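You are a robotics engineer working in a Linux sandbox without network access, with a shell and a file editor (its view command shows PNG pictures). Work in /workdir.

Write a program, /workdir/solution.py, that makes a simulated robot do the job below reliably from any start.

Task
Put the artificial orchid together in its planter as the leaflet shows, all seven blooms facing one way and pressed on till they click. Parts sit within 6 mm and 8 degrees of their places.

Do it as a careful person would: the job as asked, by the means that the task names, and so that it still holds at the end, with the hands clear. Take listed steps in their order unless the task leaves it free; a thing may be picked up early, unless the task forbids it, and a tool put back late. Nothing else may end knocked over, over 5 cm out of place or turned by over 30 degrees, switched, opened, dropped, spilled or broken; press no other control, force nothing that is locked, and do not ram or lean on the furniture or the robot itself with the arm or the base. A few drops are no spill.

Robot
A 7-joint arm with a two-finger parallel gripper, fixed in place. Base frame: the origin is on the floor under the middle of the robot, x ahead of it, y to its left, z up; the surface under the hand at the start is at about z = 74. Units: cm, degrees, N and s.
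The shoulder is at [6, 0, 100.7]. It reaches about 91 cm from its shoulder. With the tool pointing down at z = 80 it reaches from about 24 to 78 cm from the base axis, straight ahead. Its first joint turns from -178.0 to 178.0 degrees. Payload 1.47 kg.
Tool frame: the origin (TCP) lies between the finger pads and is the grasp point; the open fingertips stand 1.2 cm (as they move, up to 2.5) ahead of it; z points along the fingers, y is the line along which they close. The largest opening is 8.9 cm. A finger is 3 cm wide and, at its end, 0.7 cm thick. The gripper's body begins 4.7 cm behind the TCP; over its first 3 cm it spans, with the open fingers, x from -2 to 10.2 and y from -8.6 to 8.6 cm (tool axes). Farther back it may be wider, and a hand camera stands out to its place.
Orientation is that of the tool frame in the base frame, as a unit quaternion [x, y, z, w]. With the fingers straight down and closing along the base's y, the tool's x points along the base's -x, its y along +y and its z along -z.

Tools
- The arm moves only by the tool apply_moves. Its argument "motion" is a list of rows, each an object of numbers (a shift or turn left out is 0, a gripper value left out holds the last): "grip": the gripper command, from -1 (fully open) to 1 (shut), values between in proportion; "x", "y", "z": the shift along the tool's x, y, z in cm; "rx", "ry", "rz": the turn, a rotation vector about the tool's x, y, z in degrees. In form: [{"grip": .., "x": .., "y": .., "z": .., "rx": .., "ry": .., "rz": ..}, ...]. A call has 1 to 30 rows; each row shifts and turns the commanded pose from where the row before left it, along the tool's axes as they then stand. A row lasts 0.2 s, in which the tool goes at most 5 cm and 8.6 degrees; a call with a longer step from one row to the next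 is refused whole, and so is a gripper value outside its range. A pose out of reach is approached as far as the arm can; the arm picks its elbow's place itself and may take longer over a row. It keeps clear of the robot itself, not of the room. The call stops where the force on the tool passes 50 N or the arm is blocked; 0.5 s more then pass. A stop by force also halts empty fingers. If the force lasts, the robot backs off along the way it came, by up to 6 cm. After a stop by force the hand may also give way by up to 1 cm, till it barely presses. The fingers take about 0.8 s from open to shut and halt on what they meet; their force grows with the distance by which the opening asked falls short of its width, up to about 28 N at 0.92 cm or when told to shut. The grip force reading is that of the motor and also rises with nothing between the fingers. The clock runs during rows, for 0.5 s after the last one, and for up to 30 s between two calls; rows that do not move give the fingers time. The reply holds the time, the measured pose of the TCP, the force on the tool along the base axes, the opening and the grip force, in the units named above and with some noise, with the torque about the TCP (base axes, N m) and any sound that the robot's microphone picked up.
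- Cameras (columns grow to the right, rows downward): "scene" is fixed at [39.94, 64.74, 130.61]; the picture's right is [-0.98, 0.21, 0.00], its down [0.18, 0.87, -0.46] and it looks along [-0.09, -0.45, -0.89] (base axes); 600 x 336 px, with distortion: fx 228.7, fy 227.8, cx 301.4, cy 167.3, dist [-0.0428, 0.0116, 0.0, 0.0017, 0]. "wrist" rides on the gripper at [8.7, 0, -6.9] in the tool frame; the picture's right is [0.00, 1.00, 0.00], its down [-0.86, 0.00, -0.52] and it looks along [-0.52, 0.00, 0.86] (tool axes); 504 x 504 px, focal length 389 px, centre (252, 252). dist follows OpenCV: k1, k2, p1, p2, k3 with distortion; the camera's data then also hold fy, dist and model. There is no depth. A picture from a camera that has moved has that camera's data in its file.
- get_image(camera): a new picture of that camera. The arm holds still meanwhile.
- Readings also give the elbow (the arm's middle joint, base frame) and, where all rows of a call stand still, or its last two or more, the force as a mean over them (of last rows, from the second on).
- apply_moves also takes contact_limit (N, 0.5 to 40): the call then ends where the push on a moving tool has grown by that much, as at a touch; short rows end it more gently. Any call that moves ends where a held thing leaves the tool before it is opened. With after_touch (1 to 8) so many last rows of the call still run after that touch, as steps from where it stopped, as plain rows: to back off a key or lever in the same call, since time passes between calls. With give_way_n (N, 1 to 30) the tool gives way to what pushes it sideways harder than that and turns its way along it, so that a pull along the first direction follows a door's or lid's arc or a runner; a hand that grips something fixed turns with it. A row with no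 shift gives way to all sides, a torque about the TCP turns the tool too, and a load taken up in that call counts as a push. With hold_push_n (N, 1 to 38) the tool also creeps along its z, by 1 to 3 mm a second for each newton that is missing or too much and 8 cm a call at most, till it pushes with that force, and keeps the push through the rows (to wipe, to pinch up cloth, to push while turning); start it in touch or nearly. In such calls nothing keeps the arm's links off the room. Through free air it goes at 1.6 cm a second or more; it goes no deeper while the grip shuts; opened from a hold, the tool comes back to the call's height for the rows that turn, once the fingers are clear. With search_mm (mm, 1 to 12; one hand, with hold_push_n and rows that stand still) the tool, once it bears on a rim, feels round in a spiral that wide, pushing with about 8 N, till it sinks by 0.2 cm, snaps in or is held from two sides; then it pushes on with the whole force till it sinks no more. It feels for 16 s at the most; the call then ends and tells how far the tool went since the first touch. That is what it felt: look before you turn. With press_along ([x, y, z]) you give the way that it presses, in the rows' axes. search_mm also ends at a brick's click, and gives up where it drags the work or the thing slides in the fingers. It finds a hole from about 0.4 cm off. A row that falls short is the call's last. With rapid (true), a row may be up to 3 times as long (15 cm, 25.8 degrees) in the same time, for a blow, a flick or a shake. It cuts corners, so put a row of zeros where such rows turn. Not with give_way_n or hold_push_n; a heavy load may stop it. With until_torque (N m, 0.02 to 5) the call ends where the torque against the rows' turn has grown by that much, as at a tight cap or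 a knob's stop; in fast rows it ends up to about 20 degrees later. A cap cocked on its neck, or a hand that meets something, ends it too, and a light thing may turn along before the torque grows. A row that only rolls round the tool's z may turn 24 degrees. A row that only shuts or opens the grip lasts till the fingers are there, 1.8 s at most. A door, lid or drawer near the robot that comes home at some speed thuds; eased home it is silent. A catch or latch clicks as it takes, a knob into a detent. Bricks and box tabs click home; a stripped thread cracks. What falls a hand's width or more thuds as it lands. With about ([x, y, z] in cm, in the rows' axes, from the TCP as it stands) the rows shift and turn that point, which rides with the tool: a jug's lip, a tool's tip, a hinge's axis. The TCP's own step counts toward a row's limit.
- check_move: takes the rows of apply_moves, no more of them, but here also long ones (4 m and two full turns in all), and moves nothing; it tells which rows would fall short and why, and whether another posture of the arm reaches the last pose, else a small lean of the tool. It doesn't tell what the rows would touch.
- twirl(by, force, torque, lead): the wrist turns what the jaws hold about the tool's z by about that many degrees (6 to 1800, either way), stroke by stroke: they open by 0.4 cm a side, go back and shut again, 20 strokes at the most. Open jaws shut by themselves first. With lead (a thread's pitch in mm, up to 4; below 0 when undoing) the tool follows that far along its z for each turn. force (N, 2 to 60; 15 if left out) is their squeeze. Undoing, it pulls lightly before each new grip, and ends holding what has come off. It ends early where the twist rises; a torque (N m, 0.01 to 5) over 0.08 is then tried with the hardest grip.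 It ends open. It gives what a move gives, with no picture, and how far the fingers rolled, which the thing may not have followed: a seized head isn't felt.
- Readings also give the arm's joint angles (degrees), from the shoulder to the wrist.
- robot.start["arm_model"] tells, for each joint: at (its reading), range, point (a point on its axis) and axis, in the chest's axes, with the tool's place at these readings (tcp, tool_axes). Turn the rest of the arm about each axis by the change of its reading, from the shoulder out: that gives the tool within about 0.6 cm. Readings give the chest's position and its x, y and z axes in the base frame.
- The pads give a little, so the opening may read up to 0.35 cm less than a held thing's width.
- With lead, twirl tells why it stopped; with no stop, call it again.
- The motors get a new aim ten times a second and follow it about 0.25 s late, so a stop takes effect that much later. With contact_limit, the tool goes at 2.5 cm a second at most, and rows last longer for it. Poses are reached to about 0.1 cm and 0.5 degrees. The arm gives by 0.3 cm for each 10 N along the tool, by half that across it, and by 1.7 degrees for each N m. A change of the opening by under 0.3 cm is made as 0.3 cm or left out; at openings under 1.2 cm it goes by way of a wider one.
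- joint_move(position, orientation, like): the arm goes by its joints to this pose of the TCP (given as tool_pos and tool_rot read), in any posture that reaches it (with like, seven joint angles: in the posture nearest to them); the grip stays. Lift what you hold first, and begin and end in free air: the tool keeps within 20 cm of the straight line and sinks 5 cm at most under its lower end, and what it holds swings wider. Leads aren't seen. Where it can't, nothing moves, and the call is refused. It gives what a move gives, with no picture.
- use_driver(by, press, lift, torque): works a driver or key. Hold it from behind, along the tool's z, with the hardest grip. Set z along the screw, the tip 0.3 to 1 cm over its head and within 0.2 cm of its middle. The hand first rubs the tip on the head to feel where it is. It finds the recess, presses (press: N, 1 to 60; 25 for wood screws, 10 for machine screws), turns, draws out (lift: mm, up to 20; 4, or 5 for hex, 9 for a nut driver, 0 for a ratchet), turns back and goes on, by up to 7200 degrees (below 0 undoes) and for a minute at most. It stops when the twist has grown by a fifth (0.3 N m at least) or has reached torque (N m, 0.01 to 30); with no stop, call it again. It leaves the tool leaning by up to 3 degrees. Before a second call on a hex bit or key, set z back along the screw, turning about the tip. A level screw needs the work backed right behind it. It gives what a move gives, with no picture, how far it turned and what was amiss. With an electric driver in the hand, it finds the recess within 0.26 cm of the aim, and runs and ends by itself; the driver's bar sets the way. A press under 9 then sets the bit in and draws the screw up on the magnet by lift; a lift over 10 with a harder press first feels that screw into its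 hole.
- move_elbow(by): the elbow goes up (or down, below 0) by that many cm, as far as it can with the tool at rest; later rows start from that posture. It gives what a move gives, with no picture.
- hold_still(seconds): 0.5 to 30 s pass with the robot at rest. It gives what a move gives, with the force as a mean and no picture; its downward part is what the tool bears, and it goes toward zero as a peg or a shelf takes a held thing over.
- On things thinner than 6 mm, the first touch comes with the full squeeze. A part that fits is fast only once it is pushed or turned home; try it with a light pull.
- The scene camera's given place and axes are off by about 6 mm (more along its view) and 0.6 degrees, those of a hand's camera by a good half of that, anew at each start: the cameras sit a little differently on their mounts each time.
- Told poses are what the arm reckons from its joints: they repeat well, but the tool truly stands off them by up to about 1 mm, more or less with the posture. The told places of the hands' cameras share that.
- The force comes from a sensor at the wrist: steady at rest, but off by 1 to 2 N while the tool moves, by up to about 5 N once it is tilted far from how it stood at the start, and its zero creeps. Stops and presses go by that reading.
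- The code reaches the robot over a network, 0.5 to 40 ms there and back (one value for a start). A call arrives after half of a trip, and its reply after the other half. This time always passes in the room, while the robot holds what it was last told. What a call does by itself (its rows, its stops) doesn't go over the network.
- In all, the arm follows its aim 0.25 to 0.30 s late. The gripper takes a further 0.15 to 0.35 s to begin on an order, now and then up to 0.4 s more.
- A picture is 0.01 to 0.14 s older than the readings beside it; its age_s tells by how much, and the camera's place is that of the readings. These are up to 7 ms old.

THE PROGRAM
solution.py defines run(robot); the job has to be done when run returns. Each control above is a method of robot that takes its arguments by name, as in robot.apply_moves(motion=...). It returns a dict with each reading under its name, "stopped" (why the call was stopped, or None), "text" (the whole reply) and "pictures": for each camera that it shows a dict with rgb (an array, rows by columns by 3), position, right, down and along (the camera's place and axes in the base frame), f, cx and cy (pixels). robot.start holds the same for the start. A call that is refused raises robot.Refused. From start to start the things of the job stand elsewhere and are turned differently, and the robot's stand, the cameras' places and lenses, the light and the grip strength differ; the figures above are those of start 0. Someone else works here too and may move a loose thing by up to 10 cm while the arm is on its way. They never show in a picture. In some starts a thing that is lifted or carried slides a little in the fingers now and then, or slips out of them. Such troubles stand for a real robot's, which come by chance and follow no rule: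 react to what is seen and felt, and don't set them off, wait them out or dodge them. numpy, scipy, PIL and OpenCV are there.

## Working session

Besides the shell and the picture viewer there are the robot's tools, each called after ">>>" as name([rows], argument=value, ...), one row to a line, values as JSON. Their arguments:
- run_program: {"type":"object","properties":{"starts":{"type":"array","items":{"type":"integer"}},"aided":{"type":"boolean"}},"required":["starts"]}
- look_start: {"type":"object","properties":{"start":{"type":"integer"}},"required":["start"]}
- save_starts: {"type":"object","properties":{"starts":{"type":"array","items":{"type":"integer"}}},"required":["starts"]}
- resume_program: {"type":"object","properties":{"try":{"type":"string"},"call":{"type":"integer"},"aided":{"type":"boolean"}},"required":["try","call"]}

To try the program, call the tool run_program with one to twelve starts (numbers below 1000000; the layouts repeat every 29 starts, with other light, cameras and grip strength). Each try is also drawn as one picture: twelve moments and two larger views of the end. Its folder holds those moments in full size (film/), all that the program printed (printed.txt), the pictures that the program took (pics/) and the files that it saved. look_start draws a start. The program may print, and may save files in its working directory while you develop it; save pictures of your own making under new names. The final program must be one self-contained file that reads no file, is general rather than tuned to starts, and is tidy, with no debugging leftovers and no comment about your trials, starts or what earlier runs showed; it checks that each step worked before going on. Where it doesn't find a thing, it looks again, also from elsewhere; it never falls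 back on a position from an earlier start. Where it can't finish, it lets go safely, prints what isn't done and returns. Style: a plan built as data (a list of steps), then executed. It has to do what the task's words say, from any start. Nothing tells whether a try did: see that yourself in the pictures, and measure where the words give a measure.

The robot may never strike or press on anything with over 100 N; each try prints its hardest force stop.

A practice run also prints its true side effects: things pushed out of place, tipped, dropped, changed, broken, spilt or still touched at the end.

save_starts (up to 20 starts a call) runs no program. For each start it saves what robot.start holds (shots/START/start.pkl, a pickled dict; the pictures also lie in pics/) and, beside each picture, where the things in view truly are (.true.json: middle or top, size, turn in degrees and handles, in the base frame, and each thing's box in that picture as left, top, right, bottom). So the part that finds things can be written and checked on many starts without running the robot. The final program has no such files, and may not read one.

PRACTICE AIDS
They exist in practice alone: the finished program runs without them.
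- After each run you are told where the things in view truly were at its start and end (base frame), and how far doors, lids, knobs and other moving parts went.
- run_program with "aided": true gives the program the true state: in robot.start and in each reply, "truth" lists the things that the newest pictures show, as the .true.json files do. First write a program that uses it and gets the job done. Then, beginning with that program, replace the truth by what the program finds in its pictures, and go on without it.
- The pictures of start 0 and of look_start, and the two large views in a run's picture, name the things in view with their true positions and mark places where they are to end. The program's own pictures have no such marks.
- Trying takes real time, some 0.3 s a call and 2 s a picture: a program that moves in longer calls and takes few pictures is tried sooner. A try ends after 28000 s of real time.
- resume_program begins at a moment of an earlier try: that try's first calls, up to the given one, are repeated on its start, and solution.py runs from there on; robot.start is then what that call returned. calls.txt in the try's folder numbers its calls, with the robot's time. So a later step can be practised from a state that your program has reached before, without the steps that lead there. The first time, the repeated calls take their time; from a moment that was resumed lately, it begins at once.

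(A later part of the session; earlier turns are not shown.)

View /workdir/tmp/a.png

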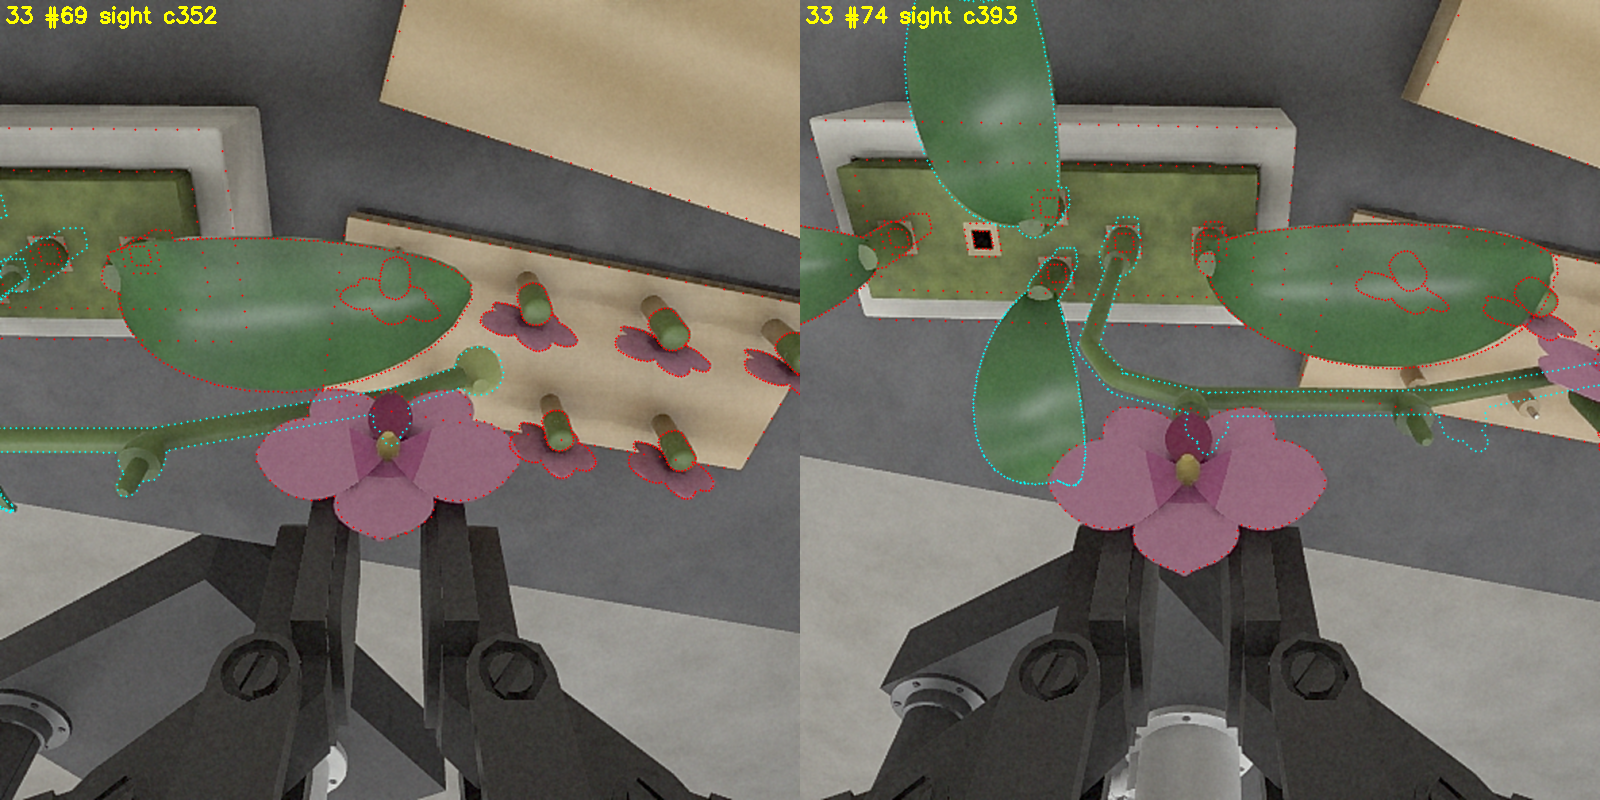

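```bash
cd /workdir && wc -l prog/*.py src/log.py && cat prog/a_geometry.py prog/b_arm.py prog/c_shapes.py
```

```text
  126 prog/a_geometry.py
  134 prog/b_arm.py
  244 prog/c_shapes.py
  142 prog/d1_planning.py
  183 prog/d2_grasps.py
  460 prog/e_vision.py
   65 prog/f_control.py
  243 prog/g_bench.py
  272 prog/h_job.py
  126 src/log.py
 1995 total
"""Puts the artificial orchid together in its planter. Lengths are in cm, angles in degrees, forces in N."""
import contextlib
import functools
import heapq
import itertools
import math

import cv2
import numpy as np
from scipy import ndimage
from scipy.interpolate import CubicSpline
from scipy.spatial import ConvexHull, Delaunay, cKDTree
from scipy.spatial.transform import Rotation

X, Y, Z = np.eye(3)
TABLE = 74.0


class Trouble(Exception):
    """A step did not work out."""


# ---------------------------------------------------------------- geometry
def sin(degrees):
    return np.sin(np.radians(degrees))


def cos(degrees):
    return np.cos(np.radians(degrees))


def length(v):
    return np.linalg.norm(v, axis=-1)


def unit(v):
    v = np.asarray(v, float)
    return v / (length(v)[..., None] + 1e-12)


def dots(a, b):
    return np.einsum('...i,...i->...', a, b)


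def angle(a, b):
    return np.degrees(np.arccos(np.clip(dots(unit(a), unit(b)), -1, 1)))


def pose(R, p):
    T = np.eye(4)
    T[:3, :3], T[:3, 3] = R, p
    return T


def shift(*p):
    return pose(np.eye(3), p[0] if len(p) == 1 else p)


def turn(axis, degrees):
    return pose(Rotation.from_rotvec(unit(axis) * degrees, degrees=True).as_matrix(), 0)


def upright(x, y, z, yaw):
    return shift(x, y, z) @ turn(Z, yaw)


def frame(z, y, p):
    """The pose at p whose z axis is z and whose y axis is nearest to y."""
    z = unit(z)
    y = unit(y - np.dot(y, z) * z)
    return pose(np.column_stack([np.cross(y, z), y, z]), p)


def inverse(T):
    return pose(T[:3, :3].T, -T[:3, :3].T @ T[:3, 3])


def nudge(v):
    """The pose given by a shift and a rotation vector."""
    return pose(Rotation.from_rotvec(v[3:6], degrees=True).as_matrix(), v[:3])


def offset(A, B):
    """Shift and rotation vector from pose A to pose B, in A's axes."""
    D = inverse(A) @ B
    return np.r_[D[:3, 3], Rotation.from_matrix(D[:3, :3]).as_rotvec(degrees=True)]


def apart(A, B):
    """Distance and angle between two poses."""
    v = offset(A, B)
    return length(v[:3]), length(v[3:])


def between(A, B, count):
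    """Poses in equal steps from A, which is left out, to B."""
    v = offset(A, B)
    return [A @ nudge(v * (i + 1) / count) for i in range(count)]


def apply(T, points):
    """Points carried by one pose or by each of an array of poses."""
    return points @ np.swapaxes(T[..., :3, :3], -1, -2) + (T[:3, 3] if T.ndim == 2 else T[..., None, :3, 3])


def yaw_of(T):
    return math.degrees(math.atan2(T[1, 0], T[0, 0]))


def grid(*axes):
    return np.array(list(itertools.product(*axes)), float)


def thin_out(points, cell):
    return points[np.unique(np.floor(points / cell), axis=0, return_index=True)[1]]


def spread_out(points, count):
    """So many of the points, as far from each other as can be."""
    chosen, gap = [], length(points - points.mean(0))
    for _ in range(min(count, len(points))):
        chosen.append(points[gap.argmax()])
        gap = np.minimum(gap if len(chosen) > 1 else np.inf, length(points - chosen[-1]))
    return np.array(chosen)


# ---------------------------------------------------------------- the arm and the hand
SHOULDER = np.array([6.0, 0.0, 100.7])
LINKS = [(0, 0, 0), (0, -90, 0), (0, 90, 29.3), (5.25, 90, 0), (7.75, 90, 34.25), (0, 90, 0), (7.6, -90, 24.7)]
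LIMITS = np.array([[-175, 175], [-116, 118], [-175, 175], [-3, 181], [-175, 175], [-95, 178], [-175, 175.0]])
ARM_BALLS = np.array([  # link, centre in its frame, radius
    (1, 0, 0, 7, 5.5), (1, 0, -8, 8, 4.5), (1, 0, -15, 7, 5), (1, 0, -15, 0, 5), (2, 0, 0, -8, 5), (2, 3, 0, -2, 5.8),
    (3, 0, 0, 0, 5.8), (3, 0, 0, 7, 5), (3, 7, -6, 7, 4.5), (3, 7.75, -12, 3, 5), (4, 0, 0, -17, 4.4),
    (4, 0, 0, -11, 4.4), (4, 0, 5, -6, 4.2), (4, 0, 5, 0, 4.5), (4, 0, 0, -5, 4.2), (5, 0, 0, 0, 4.5),
    (6, 0, 0, -26.5, 4.4), (6, 0, 0, -22, 4.4), (6, 0, 0, -18, 4.2)])
BASE_BALLS = np.array([(6, 0, z, 6) for z in (78, 85, 92, 100)], float)
OPEN = 8.8


def link_frames(q):
    """Frames (n, 7, 4, 4) of the seven links for joint angles (n, 7); the last is the tool's."""
    q = np.radians(np.atleast_2d(q))
    q[:, 3] = np.pi - q[:, 3]
    T = np.tile(shift(SHOULDER), (len(q), 1, 1))
    frames = []
    for i, (a, alpha, d) in enumerate(LINKS):
        ca, sa, c, s = cos(alpha), sin(alpha), np.cos(q[:, i]), np.sin(q[:, i])
        A = np.zeros_like(T)
        A[:, 0, 0], A[:, 0, 1], A[:, 0, 3] = c, -s, a
        A[:, 1, 0], A[:, 1, 1], A[:, 1, 2], A[:, 1, 3] = s * ca, c * ca, -sa, -sa * d
        A[:, 2, 0], A[:, 2, 1], A[:, 2, 2], A[:, 2, 3] = s * sa, c * sa, ca, ca * d
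        A[:, 3, 3] = 1
        T = T @ A
        frames.append(T)
    return np.stack(frames, 1)


def tool_at(q):
    return link_frames(q)[0, 6]


def jacobian(frames):
    """How the tool shifts (m) and turns (rad) with each joint (rad)."""
    axes = frames[:, :, :3, 2] * np.array([1, 1, 1, -1, 1, 1, 1])[:, None]
    arms = (frames[:, 6:, :3, 3] - frames[:, :, :3, 3]) / 100
    return np.concatenate([np.cross(axes, arms), axes], 2).transpose(0, 2, 1)


def follow(q, way, step=2.0):
    """Postures (steps, n, 7) that the arm passes from each of q as the tool shifts along the vector way."""
    count = max(1, math.ceil(length(way) / step))
    passed = [np.atleast_2d(q)]
    start = link_frames(q)[:, 6]
    for i in range(1, count + 1):
        q = passed[-1]
        for _ in range(2):
            frames = link_frames(q)
            J, T = jacobian(frames), frames[:, 6]
            twist = np.cross(T[:, :3, :3], start[:, :3, :3], axis=1).sum(2) / 2
            miss = np.c_[(start[:, :3, 3] + way * i / count - T[:, :3, 3]) / 100, twist]
            Jt = J.transpose(0, 2, 1)
            q = q + np.degrees(Jt @ np.linalg.solve(J @ Jt + 1e-5 * np.eye(6), miss[..., None]))[..., 0]
        passed.append(q)
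    return np.array(passed)


def postures(T, step=6.0):
    """All joint angles within the limits that put the tool at T, with the last joint on a grid."""
    q7 = np.radians(np.arange(-171, 171.1, step))
    x6 = np.outer(np.cos(q7), T[:3, 0]) - np.outer(np.sin(q7), T[:3, 1])
    z6 = np.cross(x6, T[:3, 2])
    reach = T[:3, 3] - 24.7 * T[:3, 2] - 7.6 * x6 - SHOULDER
    upper, fore = math.hypot(29.3, 5.25), math.hypot(34.25, 7.75)
    cos_elbow = (upper ** 2 + fore ** 2 - length(reach) ** 2) / (2 * upper * fore)
    q4 = np.arccos(np.clip(cos_elbow, -1, 1)) - math.atan2(5.25, 29.3) - math.atan2(7.75, 34.25)
    # In the arm's plane (out, up) the wrist lies towards w, and the forearm's axis points along f.
    f = np.stack([np.sin(q4), -np.cos(q4)], 1)
    w = unit(np.array([5.25, 29.3]) + 34.25 * f + 7.75 * np.stack([np.cos(q4), np.sin(q4)], 1))
    f_along, f_across = dots(f, w), f[:, 0] * w[:, 1] - f[:, 1] * w[:, 0]
    u = unit(reach)
    side = z6 - dots(z6, u)[:, None] * u
    # The plane swivels about u till the forearm's axis is square to the sixth joint's.
    cos_swivel = -f_along * dots(z6, u) / (f_across * length(side) + 1e-12)
    ok = (np.abs(cos_elbow) < 1) & (np.abs(cos_swivel) <= 1)
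    q7, x6, z6, q4, w, u, side, cos_swivel, f_along, f_across = (
        a[ok] for a in (q7, x6, z6, q4, w, u, unit(side), cos_swivel, f_along, f_across))
    found = []
    for sign in (1, -1):
        v = cos_swivel[:, None] * side + sign * np.sqrt(1 - cos_swivel ** 2)[:, None] * np.cross(u, side)
        x3, z3 = w[:, :1] * u + w[:, 1:] * v, w[:, 1:] * u - w[:, :1] * v
        z5 = f_along[:, None] * u + f_across[:, None] * v
        x4 = np.cos(q4)[:, None] * x3 + np.sin(q4)[:, None] * z3
        x5 = np.cross(z5, z6)
        q5 = np.arctan2(dots(np.cross(x4, x5), z5), dots(x4, x5))
        q6 = np.arctan2(dots(np.cross(x5, x6), z6), dots(x5, x6))
        for flip in (1, -1):
            q1 = np.arctan2(flip * z3[:, 1], flip * z3[:, 0])
            q2 = flip * np.arccos(np.clip(z3[:, 2], -1, 1))
            x2 = np.stack([np.cos(q1) * np.cos(q2), np.sin(q1) * np.cos(q2), -np.sin(q2)], 1)
            q3 = np.arctan2(dots(np.cross(x2, x3), z3), dots(x2, x3))
            found.append(np.degrees(np.stack([q1, q2, q3, np.pi - q4, q5, q6, q7], 1)))
    q = np.concatenate(found)
    return q[limit_room(q) > 0]


def limit_room(q):
    return np.minimum(q - LIMITS[:, 0], LIMITS[:, 1] - q).min(-1)


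def awkwardness(q):
    """A cost for postures that are twisted, have a low elbow, or are near a joint's limit or a singularity."""
    frames = link_frames(q)
    ease = np.linalg.svd(jacobian(frames) * np.array([1, 1, 1, .3, .3, .3])[:, None], compute_uv=False)[:, -1]
    twist = np.maximum(0, np.abs(np.atleast_2d(q)[:, [2, 4]]) - (50, 80)).sum(1)
    return (4 * np.maximum(0, 124 - frames[:, 3, 2, 3]) + 4 * np.maximum(0, 20 - limit_room(q))
            + 3000 * np.maximum(0, 0.05 - ease) + twist)


def fingertip(width):
    """How far the fingertips stand ahead of the TCP."""
    return math.sqrt(5.5 ** 2 - (width / 2 - 0.9) ** 2) - 2.99


@functools.lru_cache(None)
def hand_balls(width, fine=False):
    """Balls (x, y, z, radius) that fill the hand, in the tool frame."""
    if fine:
        finger = [grid(np.linspace(-1.15, 1.15, 6), [0.35], np.linspace(-3.65, -0.35, 8), [0.35]),
                  grid(np.linspace(-1.35, 1.35, 7), [0.15, 0.55], [-0.15], [0.15]),
                  grid([-0.45, 0.45], [1.0], np.linspace(-3.7, -1.45, 4), [0.52])]
    else:
        finger = [grid([-0.8, 0.8], [0.5], [-0.7, -2.0, -3.2], [1.05])]
    finger += [grid([-0.65, 0.65], [0.95], [-4.6], [0.98]), [(0, 2.0, -5.8, 1.2), (0, 2.7, -7.4, 1.4), (0, 0.6, -6.2, 1)]]
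    finger = np.concatenate(finger) + (0, width / 2, fingertip(width), 0)
    body = [grid([0], [-3, 0, 3], [-7], [2.6]), grid([0], [-1.8, 1.8], [-10.5], [3.7]),
            [(0, 0, -14, 4.4), (-4, 0, -9.6, 2.3), (-4, 0, -11, 2.3)],
            [(9.2, 0, -8.2, 2.3), (7, 0, -9.9, 1.4), (5, 0, -11.4, 1.4)]]
    return np.concatenate([finger, finger * (1, -1, 1, 1)] + body)


# ---------------------------------------------------------------- the things
class Block:
    """A thing made of boxes, each a pose and half sizes, with marks: edges where it shows light against dark."""

    def __init__(self, *boxes, marks=()):
        self.boxes = [(T, np.array(half, float)) for T, half in boxes]
        self.marks = np.concatenate(marks) if marks else None
        self.pieces = [apply(T, grid([-1, 1], [-1, 1], [-1, 1]) * half) for T, half in self.boxes]
        self.middle, self.hull = self.pieces[0].mean(0), np.concatenate(self.pieces)

    def distance(self, points):
        least = np.full(len(points), np.inf)
        for T, half in self.boxes:
            out = np.abs((points - T[:3, 3]) @ T[:3, :3]) - half
            least = np.minimum(least, length(np.maximum(out, 0)) + np.minimum(out.max(1), 0))
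        return least

    def crosses(self, eye, points):
        """Which of the lines from the eye to the points pass through the thing."""
        crossed = np.zeros(len(points), bool)
        for T, half in self.boxes:
            origin, way = (eye - T[:3, 3]) @ T[:3, :3], (points - eye) @ T[:3, :3] + 1e-9
            a, b = (-half - origin) / way, (half - origin) / way
            enter, leave = np.minimum(a, b).max(1), np.maximum(a, b).min(1)
            crossed |= (enter < leave) & (leave > 0) & (enter < 1 - 0.1 / length(way))
        return crossed

    def skin(self):
        return skin_of(self.pieces, 0.5)


class Part:
    """A thing made of convex pieces, each an array of corners, listed by colour."""

    def __init__(self, **coloured):
        self.coloured = coloured
        self.pieces = sum(coloured.values(), [])
        self.skin = skin_of(self.pieces, 0.2)
        self.tree = cKDTree(self.skin)
        self.low, self.high = self.skin.min(0), self.skin.max(0)
        self.middle = self.skin.mean(0)
        self.hull = self.skin[ConvexHull(self.skin).vertices]
        self.spots = {colour: spread_out(skin_of(pieces, 0.4), 48 // len(coloured)) for colour, pieces in coloured.items()}

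    def gaps(self):
        """The distance to the skin on a grid round the part."""
        axes = [np.arange(a - 6, b + 6.3, 0.3) for a, b in zip(self.low, self.high)]
        return self.tree.query(np.stack(np.meshgrid(*axes, indexing='ij'), -1), eps=0.2)[0]

    def distance(self, points):
        least = length(np.maximum(0, np.maximum(self.low - points, points - self.high)))
        near = least < 6
        least[near] = ndimage.map_coordinates(self.gaps, (points[near] - self.low + 6).T / 0.3, order=1)
        near = least < 0.6
        least[near] = self.tree.query(points[near])[0]
        return least


def skin_of(pieces, cell):
    """Points spread over the surfaces of convex pieces."""
    points = []
    for piece in pieces:
        for corners in piece[ConvexHull(piece, qhull_options='QJ').simplices]:
            n = math.ceil(length(corners - np.roll(corners, 1, 0)).max() / cell * 1.3)
            a, b = np.triu_indices(n + 1)
            points.append(np.c_[a, b - a, n - b] / n @ corners)
    return thin_out(np.concatenate(points), cell)


def slab(half_x, half_y, height):
    """A box that hangs below its frame."""
    return shift(0, 0, -height / 2), (half_x, half_y, height / 2)


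def border(half_x, half_y, T=np.eye(4), count=12, light_inside=True):
    """Marks round a rectangle: for each a point, a second along the edge and a third on the dark side."""
    out = 1 if light_inside else -1
    marks = []
    for side in (1, -1):
        for across, along, a, b in ((X, Y, half_x, half_y), (Y, X, half_y, half_x)):
            spots = np.linspace(-1, 1, max(4, round(count * b / max(a, b))) + 2)[1:-1]
            marks += [side * a * across + spot * b * along + 0.05 * np.array([0 * X, along, out * side * across])
                      for spot in spots]
    return apply(T, np.array(marks))


def lathe(profile, at=(0, 0, 0), sides=16):
    """A round piece from its radii and heights."""
    around = np.arange(sides) * 360 / sides
    return np.concatenate([np.c_[r * cos(around), r * sin(around), np.full(sides, z)] for r, z in profile]) + at


def rod(a, b, radius):
    size = length(b - a)
    ends = [(0.7 * radius, -0.7 * radius), (radius, 0), (radius, size), (0.7 * radius, size + 0.7 * radius)]
    return apply(frame(b - a, Y, a), lathe(ends, sides=10))


PEG = 2.27
COLLAR = 0.67


def plug():
    """The square peg and the round collar of a leaf or spike. The frame's origin is the collar's foot."""
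    return [grid([-0.4, 0.4], [-0.4, 0.4], [0, -PEG]), lathe([(COLLAR, 0), (COLLAR, 2.02), (0.5, 2.7)])]


def leaf(rib, widths, fold):
    """A leaf arching towards +x, from the control points of its midrib and its half widths."""
    def curve(u):
        k = np.arange(5)
        return np.array([1, 4, 6, 4, 1]) * u[:, None] ** k * (1 - u[:, None]) ** (4 - k) @ np.insert(rib, 1, 0, 1)
    u = np.linspace(0, 1, 15)
    normal = np.cross(unit(curve(u + 1e-4) - curve(u - 1e-4)), Y)
    half = CubicSpline([0, .1, .25, .45, .65, .8, .92, 1], widths)(u)
    section = [(0, 0, 0.09), (0.5, 0.12, 0.1), (1, fold, 0.115)]
    part = Part(green=plug() + [
        np.array([curve(u)[j] + side * half[j] * out * Y + (half[j] * rise + face * thick) * normal[j]
                  for j in (i, i + 1) for out, rise, thick in section for face in (1, -1)])
        for i in range(len(u) - 1) for side in (1, -1)])
    part.rib, part.normals, part.halves, part.fold = curve(u), normal, half, fold
    return part


PIN_FOOT, PIN_TOP = 0.89, 1.78


def spike(stems, pins):
    """A flower spike arching towards +x. The first stem ends in the bud; pins stand on the given nodes."""
    stems = [np.insert(np.array(stem, float), 1, 0, 1) for stem in stems]
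    nodes = np.insert(np.array(pins, float), 1, 0, 1)
    pieces = plug() + [rod(a, b, 0.28) for stem in stems for a, b in zip(stem, stem[1:])]
    pieces.append(lathe([(0.66 * cos(a), 0.68 * sin(a)) for a in range(-75, 76, 30)], stems[0][-1], 10))
    for node in nodes:
        pieces += [lathe([(0.3, 0.1), (0.4, 0.45), (0.445, PIN_FOOT)], node, 12),
                   lathe([(0.19, PIN_FOOT), (0.19, PIN_TOP - 0.15), (0.1, PIN_TOP)], node, 10)]
    part = Part(green=pieces)
    part.stem, part.seats = stems[0], nodes + PIN_FOOT * Z
    return part


CAP = 0.7


def bloom():
    """A bloom facing +x. The frame's origin is the foot of its cap."""
    u = np.array([0, .15, .3, .45, .6, .75, .85, .93, 1])
    petals = []
    for lean, size, width, peak, blunt, depth, slope in [
            (0, 2.417, 0.838, 1.442, 0.755, 0.786, 0.109), (79.5, 2.426, 1.248, 1.351, 0.661, 0.841, 0.12),
            (143.2, 2.477, 0.725, 1.57, 0.742, 0.823, 0.094), (180, 1.3, 0.44, 1.2, 0.6, 0.95, 0.42)]:
        half = width * np.sin(np.pi * (0.985 * u + 0.005) ** peak) ** blunt
        flat = np.array([(depth + slope * r + face, side * h, r)
                         for r, h in zip(u * size, half) for side in (1, -1) for face in (0.025, -0.025)])
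        petals += [apply(shift(1.2 * Z) @ turn(X, a), flat) for a in {lean % 360, -lean % 360}]
    return Part(green=[lathe([(CAP, 0), (CAP, 1.75), (0.65, 1.86), (0.44, 2.0)], sides=24)], pink=petals)


SOCKETS = {'long leaf': [upright(6.6, 0, 0, 0), upright(-6.6, 0, 0, 180)],
           'short leaf': [upright(0, 1.4, 0, 90), upright(0, -1.4, 0, -90)],
           'spike': [upright(3, 0, 0, 0), upright(-3, 0, 0, 180)]}
LEAF_HOLES = [upright(x, -1.95, 0, 90) for x in (-11.1, -3.7, 3.7, 11.1)]
POSTS = [upright(x, y, 1.87, -90) for x, y in [(-6.8, -3), (0, -3), (6.8, -3), (-10.2, 3.8), (-3.4, 3.8), (3.4, 3.8),
                                               (10.2, 3.8)]]
RACKS = {'leaf rack': [(kind, T) for T in LEAF_HOLES for kind in ('long leaf', 'short leaf')],
         'spike rack': [('short spike', upright(10, -2.8, 0, 180)), ('tall spike', upright(-4, 2.8, 0, 0))],
         'bloom rack': [('bloom', T) for T in POSTS]}
BOARD = turn(Y, 30) @ shift(0, 0, 15) @ turn(Y, 90)

SHAPES = {
    'long leaf': leaf([(0.231, 2.4), (1.048, 4.186), (4.674, 6.966), (10.505, 5.053), (12.467, 3.566)],
                      [0.704, 1.161, 1.83, 2.414, 2.367, 1.796, 1.01, 0.194], 0.347),
    'short leaf': leaf([(0.17, 2.4), (0.559, 4.18), (3.363, 7.141), (7.201, 5.014), (8.455, 3.617)],
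                       [0.611, 0.962, 1.546, 2.036, 1.986, 1.49, 0.83, 0.204], 0.325),
    'short spike': spike([[(0, 2.5), (0, 9.65), (1, 11.63), (3, 12.64), (8.3, 12.65), (13.5, 10.94), (15.78, 9.5)]],
                         [(3, 12.64), (8.3, 12.65), (13.5, 10.94)]),
    'tall spike': spike([[(0, 2.5), (0, 16.65), (0.4, 18.87), (1.4, 20.27), (6.7, 20.47), (11.9, 18.16), (14.17, 16.41)],
                         [(0, 15.5), (-2.04, 17.46), (-4, 18.16)]],
                        [(-4, 18.16), (1.4, 20.27), (6.7, 20.47), (11.9, 18.16)]),
    'bloom': bloom(),
    'moss': Block(slab(8.5, 2.8, 4), marks=[border(half, half, T, 4, half > 0.5) for half in (0.712, 0.386)
                                            for T in sum(SOCKETS.values(), [])]),
    'planter': Block(slab(10, 4.4, 7), marks=[border(10, 4.4, count=24), border(8.58, 2.88, np.eye(4), 24, False)]),
    'leaf rack': Block(slab(13.5, 4.5, 3), marks=[border(13.5, 4.5, count=24)]
                       + [border(0.445, 0.445, T, 4, False) for T in LEAF_HOLES]),
    'spike rack': Block(slab(12, 4.5, 3), marks=[border(12, 4.5, count=24)]),
    'bloom rack': Block(slab(13, 5.4, 1.2), marks=[border(13, 5.4, count=24)]),
    'leaflet': Block((BOARD @ shift(0, 0, 0.3), (15.2, 21.1, 0.3)), (shift(12, 0, 4), (7.5, 21.1, 4)),
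                     marks=[border(15, 21, BOARD, 30)]),
    'room': Block((shift(0, 0, TABLE - 50), (200, 200, 50)), (shift(-10.2, 17.1, 120), (3, 3, 50)),
                  (shift(-10.2, 17.1, 150), (12, 12, 9))),
}


def finger_boxes(width):
    """The fingers as the hand's camera sees them."""
    tip, half = fingertip(width), width / 2
    return Block(*[box for side in (1, -1) for box in (
        (shift(0, side * (half + 0.45), tip - 1.9), (1.62, 0.5, 2.02)),
        (shift(0, side * (half + 1.0), tip - 2.6), (1.2, 0.7, 1.7)),
        (shift(0, side * (half + 2.1), tip - 6), (1.8, 2.2, 2.4)))])


class Thing:
    def __init__(self, kind, T, shape=None):
        self.kind, self.shape, self.T = kind, shape or SHAPES[kind], T
        self.seat, self.score, self.examined, self.failures = None, 0, False, 0

    @property
    def sort(self):
        return self.kind.split()[-1]

    @property
    def base(self):
        return self.seat and self.seat.base

    @property
    def place(self):
        return self.T[:3, 3]

    def distance(self, points):
        return self.shape.distance(self.local(points))

    def local(self, points):
        return (points - self.T[:3, 3]) @ self.T[:3, :3]

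    @property
    def middle(self):
        return apply(self.T, self.shape.middle)




class Seat:
    """A place for a part on another thing."""

    def __init__(self, base, local):
        self.base, self.local = base, local

    @property
    def T(self):
        return self.base.T @ self.local
```

```bash
cd /workdir && cat prog/d1_planning.py prog/d2_grasps.py
```

```text
# ---------------------------------------------------------------- keeping clear
FAR = 6.0


def ball_room(things, centres, radii):
    """The least gap, up to FAR, between the things and each set of balls; centres is (sets, balls, 3)."""
    least = np.full(len(centres), FAR)
    middles = centres.mean(1)
    sizes = (length(centres - middles[:, None]) + radii).max(1, initial=0)
    for thing in things:
        near = thing.distance(middles) - sizes < least
        gaps = thing.distance(centres[near].reshape(-1, 3)).reshape(-1, len(radii)) - radii
        least[near] = np.minimum(least[near], gaps.min(1))
    return least


def hand_room(things, tools, width):
    """The least gap between the things and the hand at each of the tool poses."""
    balls = np.r_[hand_balls(round(width, 1), True), ARM_BALLS[-3:, 1:]]
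    finger = balls[:, 3] < 0.6
    return np.minimum(*(ball_room(things, apply(tools, group[:, :3]), group[:, 3])
                        for group in (balls[finger], balls[~finger])))


def arm_centres(frames):
    links = frames[:, ARM_BALLS[:, 0].astype(int)]
    return np.einsum('nkij,kj->nki', links[..., :3, :3], ARM_BALLS[:, 1:4]) + links[..., :3, 3]


class Space:
    """The free space for the arm with the hand at one opening, perhaps holding a part."""

    def __init__(self, things, width, load=None):
        self.things, self.hand = list(things), hand_balls(round(width, 1))
        if load is not None:
            self.hand = np.r_[self.hand, np.insert(thin_out(load, 1.0), 3, 0.5, 1)]

    def arm_room(self, q):
        """The least gap between the arm's links and the things, or the robot itself."""
        frames = link_frames(q)
        arm, radii = arm_centres(frames), ARM_BALLS[:, 4]
        hand = apply(frames[:, 6], self.hand[:, :3])
        base = np.broadcast_to(BASE_BALLS[:, :3], (len(arm), len(BASE_BALLS), 3))
        inner, inner_radii = np.concatenate([base, arm[:, :12]], 1), np.r_[BASE_BALLS[:, 3], radii[:12]]
        to_hand = length(hand[:, :, None] - inner[:, None]) - self.hand[:, 3:] - inner_radii
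        to_wrist = length(arm[:, 11:, None] - inner[:, None, :9]) - radii[11:, None] - inner_radii[:9]
        own = np.minimum(to_hand.min((1, 2)), to_wrist.min((1, 2)))
        return np.minimum(ball_room(self.things, arm[:, :-3], radii[:-3]), np.where(own < 1, own - 1, 99))

    def tool_room(self, tools):
        balls = np.r_[self.hand, ARM_BALLS[-3:, 1:]]
        return ball_room(self.things, apply(np.asarray(tools), balls[:, :3]), balls[:, 3])

    def room(self, q):
        return np.minimum(self.arm_room(q), self.tool_room(link_frames(q)[:, 6]))

    def stances(self, T, near, ways=(), keep=6, step=6.0, travel_weight=1.0):
        """The best clear postures for tool pose T, with costs; the tool can go on by each shift in ways."""
        q = postures(T, step)
        if len(q):
            q = q[limit_room(q) > 4]
        if not len(q):
            return q, np.zeros(0)
        cost = awkwardness(q) + travel_weight * travel(q, near)
        order = np.argsort(cost)[:40]
        q, cost = q[order], cost[order]
        ok = self.arm_room(q) > 1.5
        end = q
        for way in ways:
            passed = follow(end, way)
            end = passed[-1]
            ok &= (limit_room(passed).min(0) > 4) & (self.arm_room(end) > 1.0)
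            ok &= np.abs(np.diff(passed, axis=0)).max((0, 2)) < 12
            cost = cost + awkwardness(end)
        order = np.flatnonzero(ok)[np.argsort(cost[ok])][:keep]
        return q[order], cost[order]

    def route(self, start, goal):
        """Postures that lead from start to goal in straight joint moves, well clear of things, or None."""
        ends = np.array([start, goal])
        end_tools, end_room = link_frames(ends)[:, 6], self.room(ends)

        def clear(a, b):
            q = a + np.linspace(0, 1, 2 + int(np.abs(b - a).sum() / 4))[:, None] * (b - a)
            tools = link_frames(q)[:, 6]
            away = length(tools[:, None, :3, 3] - end_tools[:, :3, 3])
            need = np.minimum(3.5, (np.minimum(0.7 * end_room, end_room - 0.1) + 0.15 * away).min(1))
            if angle(tools[:, :3, 2], -Z).max() > angle(end_tools[:, :3, 2], -Z).max() + 35:
                return False
            return all((self.room(q[part]) >= need[part]).all() for part in (np.s_[::5], np.s_[:]))

        if clear(start, goal):
            return [goal]
        nodes = [start, goal]
        for q, T in zip(ends, end_tools):
            for way in (Z, unit(Z - T[:3, 2]), unit(Z + unit((SHOULDER - T[:3, 3]) * (1, 1, 0)))):
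                nodes += list(follow(q, 32 * way, 4)[[2, 4, 6, 8], 0])
        random = np.random.default_rng(0)
        verdicts = {}
        for spread in (0, 25, 50, 80):
            mix = random.random((60 if spread else 0, 1))
            extra = start * mix + goal * (1 - mix) + random.normal(0, 1, (len(mix), 7)) * spread
            extra = np.r_[nodes[2:], extra] if not spread else extra
            extra = extra[(limit_room(extra) > 4) & (self.room(extra) > 3)]
            nodes = (nodes if spread else nodes[:2]) + list(extra[np.argsort(awkwardness(extra))][:24])
            path = lazy_search(np.array(nodes), clear, verdicts)
            if path:
                return path
        return None


def travel(a, b):
    """A cost for going from one posture to another."""
    change = np.abs(np.asarray(a) - b)
    return 0.7 * change.max(-1) + 0.1 * change.sum(-1)


def lazy_search(nodes, clear, verdicts, patience=120):
    """The cheapest chain from node 0 to node 1; links are tested only when they are about to be used."""
    cost = travel(nodes[:, None], nodes[None]) + 25
    queue, done, tests = [(0, 0, [0])], set(), 0
    while queue and tests < patience:
        _, spent, chain = heapq.heappop(queue)
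        here = chain[-1]
        if here in done:
            continue
        if len(chain) > 1:
            link = tuple(sorted(chain[-2:]))
            if link not in verdicts:
                verdicts[link] = clear(*nodes[list(link)])
                tests += 1
            if not verdicts[link]:
                continue
        if here == 1:
            return list(nodes[chain[1:]])
        done.add(here)
        for i in set(range(len(nodes))) - done:
            total = spent + cost[here, i]
            heapq.heappush(queue, (total + (cost[i, 1] if i != 1 else 0), total, chain + [i]))
    return None


# ---------------------------------------------------------------- grasps
class Grasps:
    """Tool poses in a part's frame, with the part's width there, the opening to come with, and a cost for each."""

    def __init__(self, name, shape, width, play, options):
        self.name, self.width, self.opening = name, width, width + play
        poses, costs = (np.array(a) for a in zip(*options))
        own = [Thing('own', np.eye(4), shape)]
        room = np.min([hand_room(own, poses @ shift(0, 0, -back), self.opening) for back in (0, 1, 2.5)], 0)
        ok = (room > 0.18) & (hand_room(own, poses, width + 0.3) > 0.03)
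        self.poses = np.concatenate([poses[ok], poses[ok] @ turn(Z, 180)])
        self.costs = np.tile((costs + tightness(room, 0.4))[ok], 2)


def tightness(room, ample=0.9):
    return 60 * np.maximum(0, ample - room)


def pinch(point, approach, closing, width, across, depth):
    """The tool pose that has the point between the pads, so far off their middle and so far behind their tips."""
    return frame(approach, closing, point) @ shift(-across, 0, depth - fingertip(width))


def pad_contact(G, points, width):
    """Which of the points lie between the pads."""
    x, _, z = apply(inverse(G), points).T
    return (np.abs(x) < 1.3) & (z < fingertip(width) - 0.25) & (z > fingertip(width) - 3.2)


def round_grasps(low, high, width, azimuths, elevations, enough):
    """Grasps across a stretch of the z axis; they cost more the less of it lies between the pads."""
    axis, options = np.outer(np.arange(low + 0.05, high, 0.1), Z), []
    for azimuth, elevation in grid(azimuths, elevations):
        turned = turn(Z, azimuth) @ turn(Y, -elevation)
        for across, depth in grid(np.arange(-1.5, 1.6, 0.5), (0.1, 0.5, 1.1)):
            G = pinch(axis.mean(0), -turned[:3, 0], turned[:3, 1], width, across, depth)
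            contact = 0.1 * pad_contact(G, axis, width).sum()
            if contact > enough / 2 and pad_contact(G @ shift(0, 0, -0.15), axis, width).sum() > 3:
                options.append((G, 40 * max(0, 1 - contact / enough)))
    return options


def leaf_grasps(shape):
    widest = shape.halves.argmax()
    edges = shape.rib[widest] + shape.fold * shape.halves[widest] * shape.normals[widest]
    width = 2 * shape.halves[widest]
    by_edges = [(pinch(edges, turn(Y, lean)[:3, :3] @ -Z, Y, width, across, depth),
                 0.15 * abs(lean) + 10 * abs(across) + 10 * abs(depth - 1.1))
                for lean, across, depth in grid(range(-180, 180, 15), (-0.5, 0, 0.5), (0.6, 1.1))]
    by_faces = []
    for i, side, lean in itertools.product(range(3, 11), (1, -1), range(-45, 46, 15)):
        out = unit(side * Y + shape.fold * shape.normals[i])
        normal = np.cross(out, np.cross(shape.normals[i], out))
        middle = shape.rib[i] + 0.5 * shape.halves[i] * out - 0.15 * normal
        by_faces.append((pinch(middle, turn(normal, lean)[:3, :3] @ -out, normal, 0.9, 0, 0.4 * shape.halves[i]),
                         70 + 0.6 * abs(lean)))
    by_collar = round_grasps(0, 2, 2 * COLLAR, range(0, 360, 15), range(-45, 61, 15), 1.6)
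    return [Grasps('edges', shape, width, 1.6, by_edges), Grasps('faces', shape, 0.9, 1.3, by_faces),
            Grasps('collar', shape, 2 * COLLAR, 1.0, [(G, cost + 70) for G, cost in by_collar])]


def spike_grasps(shape):
    top = shape.stem[1, 2]
    line = np.concatenate([np.linspace(a, b, round(10 * length(b - a))) for a, b in zip(shape.stem, shape.stem[1:])])
    by_bend = []
    for lean, across, drop in grid(range(-90, 31, 15), np.arange(-1.2, 1.3, 0.4), np.arange(-2, 3, 0.5)):
        G = pinch((top - drop) * Z, turn(Y, lean)[:3, :3] @ -Z, Y, 0.56, across, 0.5)
        held = line[pad_contact(G, line, 0.56)]
        if len(held) > 15:
            by_bend.append((G, 0.2 * abs(lean) + max(0, 35 - len(held)) + 3 * abs(drop - 0.5)))
    by_stem = [(G, cost + 60) for z in (4.5, 7.5) for G, cost in
               round_grasps(z - 1.5, z + 1.5, 0.56, range(0, 360, 30), range(-45, 61, 15), 2.6)]
    return [Grasps('bend', shape, 0.56, 1.6, by_bend), Grasps('stem', shape, 0.56, 1.2, by_stem)]


def bloom_grasps(shape):
    by_cap = []
    for lean, across, depth in grid(range(-90, 16, 15), np.arange(-1, 1.1, 0.2), (0.3, 0.6, 0.9)):
        G = pinch(1.1 * Z, turn(Y, lean)[:3, :3] @ -Z, Y, 2 * CAP, across, depth)
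        contact = 0.1 * pad_contact(G, np.outer(np.arange(0.05, 1.75, 0.1), Z), 2 * CAP).sum()
        if contact > 0.7:
            by_cap.append((G, 0.6 * abs(lean) + 25 * max(0, 1.1 - contact) + 10 * abs(across)))
    return [Grasps('cap', shape, 2 * CAP, 1.3, by_cap)]


def moss_grasps(shape):
    options = [(pinch((x, 0, 0), turn(Y, lean)[:3, :3] @ -Z, Y, 5.6, 0, 1.2), 12 * abs(x) + abs(lean))
               for x, lean in grid(range(-4, 5), (0, -15, 15))]
    return [Grasps('sides', shape, 5.6, play, options) for play in (1.8, 0.9)]


@functools.lru_cache(None)
def grasps_of(kind):
    makers = {'leaf': leaf_grasps, 'spike': spike_grasps, 'bloom': bloom_grasps, 'moss': moss_grasps}
    return makers[kind.split()[-1]](SHAPES[kind])


STANDOFF = {'moss': 5.0, 'leaf': 4.5, 'spike': 4.5, 'bloom': 3.0}


def raised(T, height):
    return shift(0, 0, height) @ T


def backed(T, distance):
    return T @ shift(0, 0, -distance)


def clearance_costs(things, tools, opening, standoff):
    """Costs for having the hand at each of the tool poses, and for leaving them upwards or backwards."""
    lean = angle(tools[:, :3, 2], -Z)
    room = np.where(lean < 97, FAR, 0)
    for move, share in [(backed, 0)] + list(itertools.product((backed, raised), (0.3, 0.6, 1))):
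        ok = room > 0.15
        room[ok] = np.minimum(room[ok], hand_room(things, move(tools[ok], share * standoff), opening))
    return np.where(room > 0.15, tightness(room) + 0.2 * lean + 0.6 * np.maximum(0, lean - 60), np.inf)


def blindness(shape, poses, width):
    """Costs for grasps from which the camera has a poor view of an upright part's foot."""
    cameras, foot = poses @ MOUNT, shape.hull[:, 2].min() * Z
    eyes, sights = cameras[:, :3, 3], cameras[:, :3, 2]
    lines = eyes[:, None] - (eyes - 4 * unit(eyes))[:, None] * np.linspace(0, 1, 30)[:, None]
    behind_part = shape.distance(lines.reshape(-1, 3)).reshape(len(eyes), 30).min(1) < 0.25
    behind_fingers = finger_boxes(width).crosses(MOUNT[:3, 3], np.einsum('nji,nj->ni', poses[:, :3, :3], foot - poses[:, :3, 3]))
    return (30 * behind_part + 50 * behind_fingers + np.maximum(0, angle(sights, -Z) - 40)
            + 3 * np.maximum(0, angle(sights, foot - eyes) - 25))


def pick_ways(tool, standoff):
    """Where the tool waits before a pick, and its shifts from there."""
    return backed(tool, standoff), [standoff * tool[:3, 2], standoff * Z]


def place_ways(tool, standoff):
    return raised(tool, standoff), [-standoff * Z, -standoff * tool[:3, 2]]


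class Transfer:
    """A way to take a part and set it on a seat."""

    def __init__(self, part, family, grasp, seat, cost):
        self.part, self.family, self.grasp, self.seat, self.cost = part, family, grasp, seat, cost


def cheapest(transfers):
    return min(filter(None, transfers), key=lambda transfer: transfer.cost, default=None)


def plan_transfer(part, seats, others, near, held=None):
    """The best way to take the part to one of the seats, or None. held is the transfer under way, if any."""
    standoff, space, known, best = STANDOFF[part.sort], Space(others, 4), {}, None

    def reach_cost(tool, ways):
        key = (ways, tuple((tool[:3, :3] * 10).round().flat), tuple((tool[:3, 3] / 1.5).round()))
        if key not in known:
            start, shifts = ways(tool, standoff)
            known[key] = 0.5 * min(space.stances(start, near, shifts, travel_weight=0.1)[1], default=np.inf)
        return known[key]

    for family in [held.family] if held else grasps_of(part.kind):
        poses, costs = held.grasp[None] if held else family.poses, np.zeros(1)
        if not held:
            if best and best.cost < family.costs.min() + 60:
                continue
            costs = family.costs + clearance_costs(others, part.T @ poses, family.opening, standoff)
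            poses, costs = poses[np.isfinite(costs)], costs[np.isfinite(costs)]
            if not len(poses):
                continue
            costs = costs + blindness(part.shape, poses, family.width)
        options, budget = [], len(known) + 250
        for seat in seats:
            total = costs + clearance_costs(others, seat.T @ poses, family.opening, standoff)
            options += [Transfer(part, family, poses[i], seat, total[i]) for i in np.flatnonzero(np.isfinite(total))]
        for option in sorted(options, key=lambda option: option.cost):
            if (best and option.cost > best.cost - 10) or len(known) > budget:
                break
            option.cost += 0 if held else reach_cost(part.T @ option.grasp, pick_ways)
            if np.isfinite(option.cost):
                option.cost += reach_cost(option.seat.T @ option.grasp, place_ways)
            if option.cost < (best.cost if best else np.inf):
                best, budget = option, min(budget, len(known) + 40)
    return best
```

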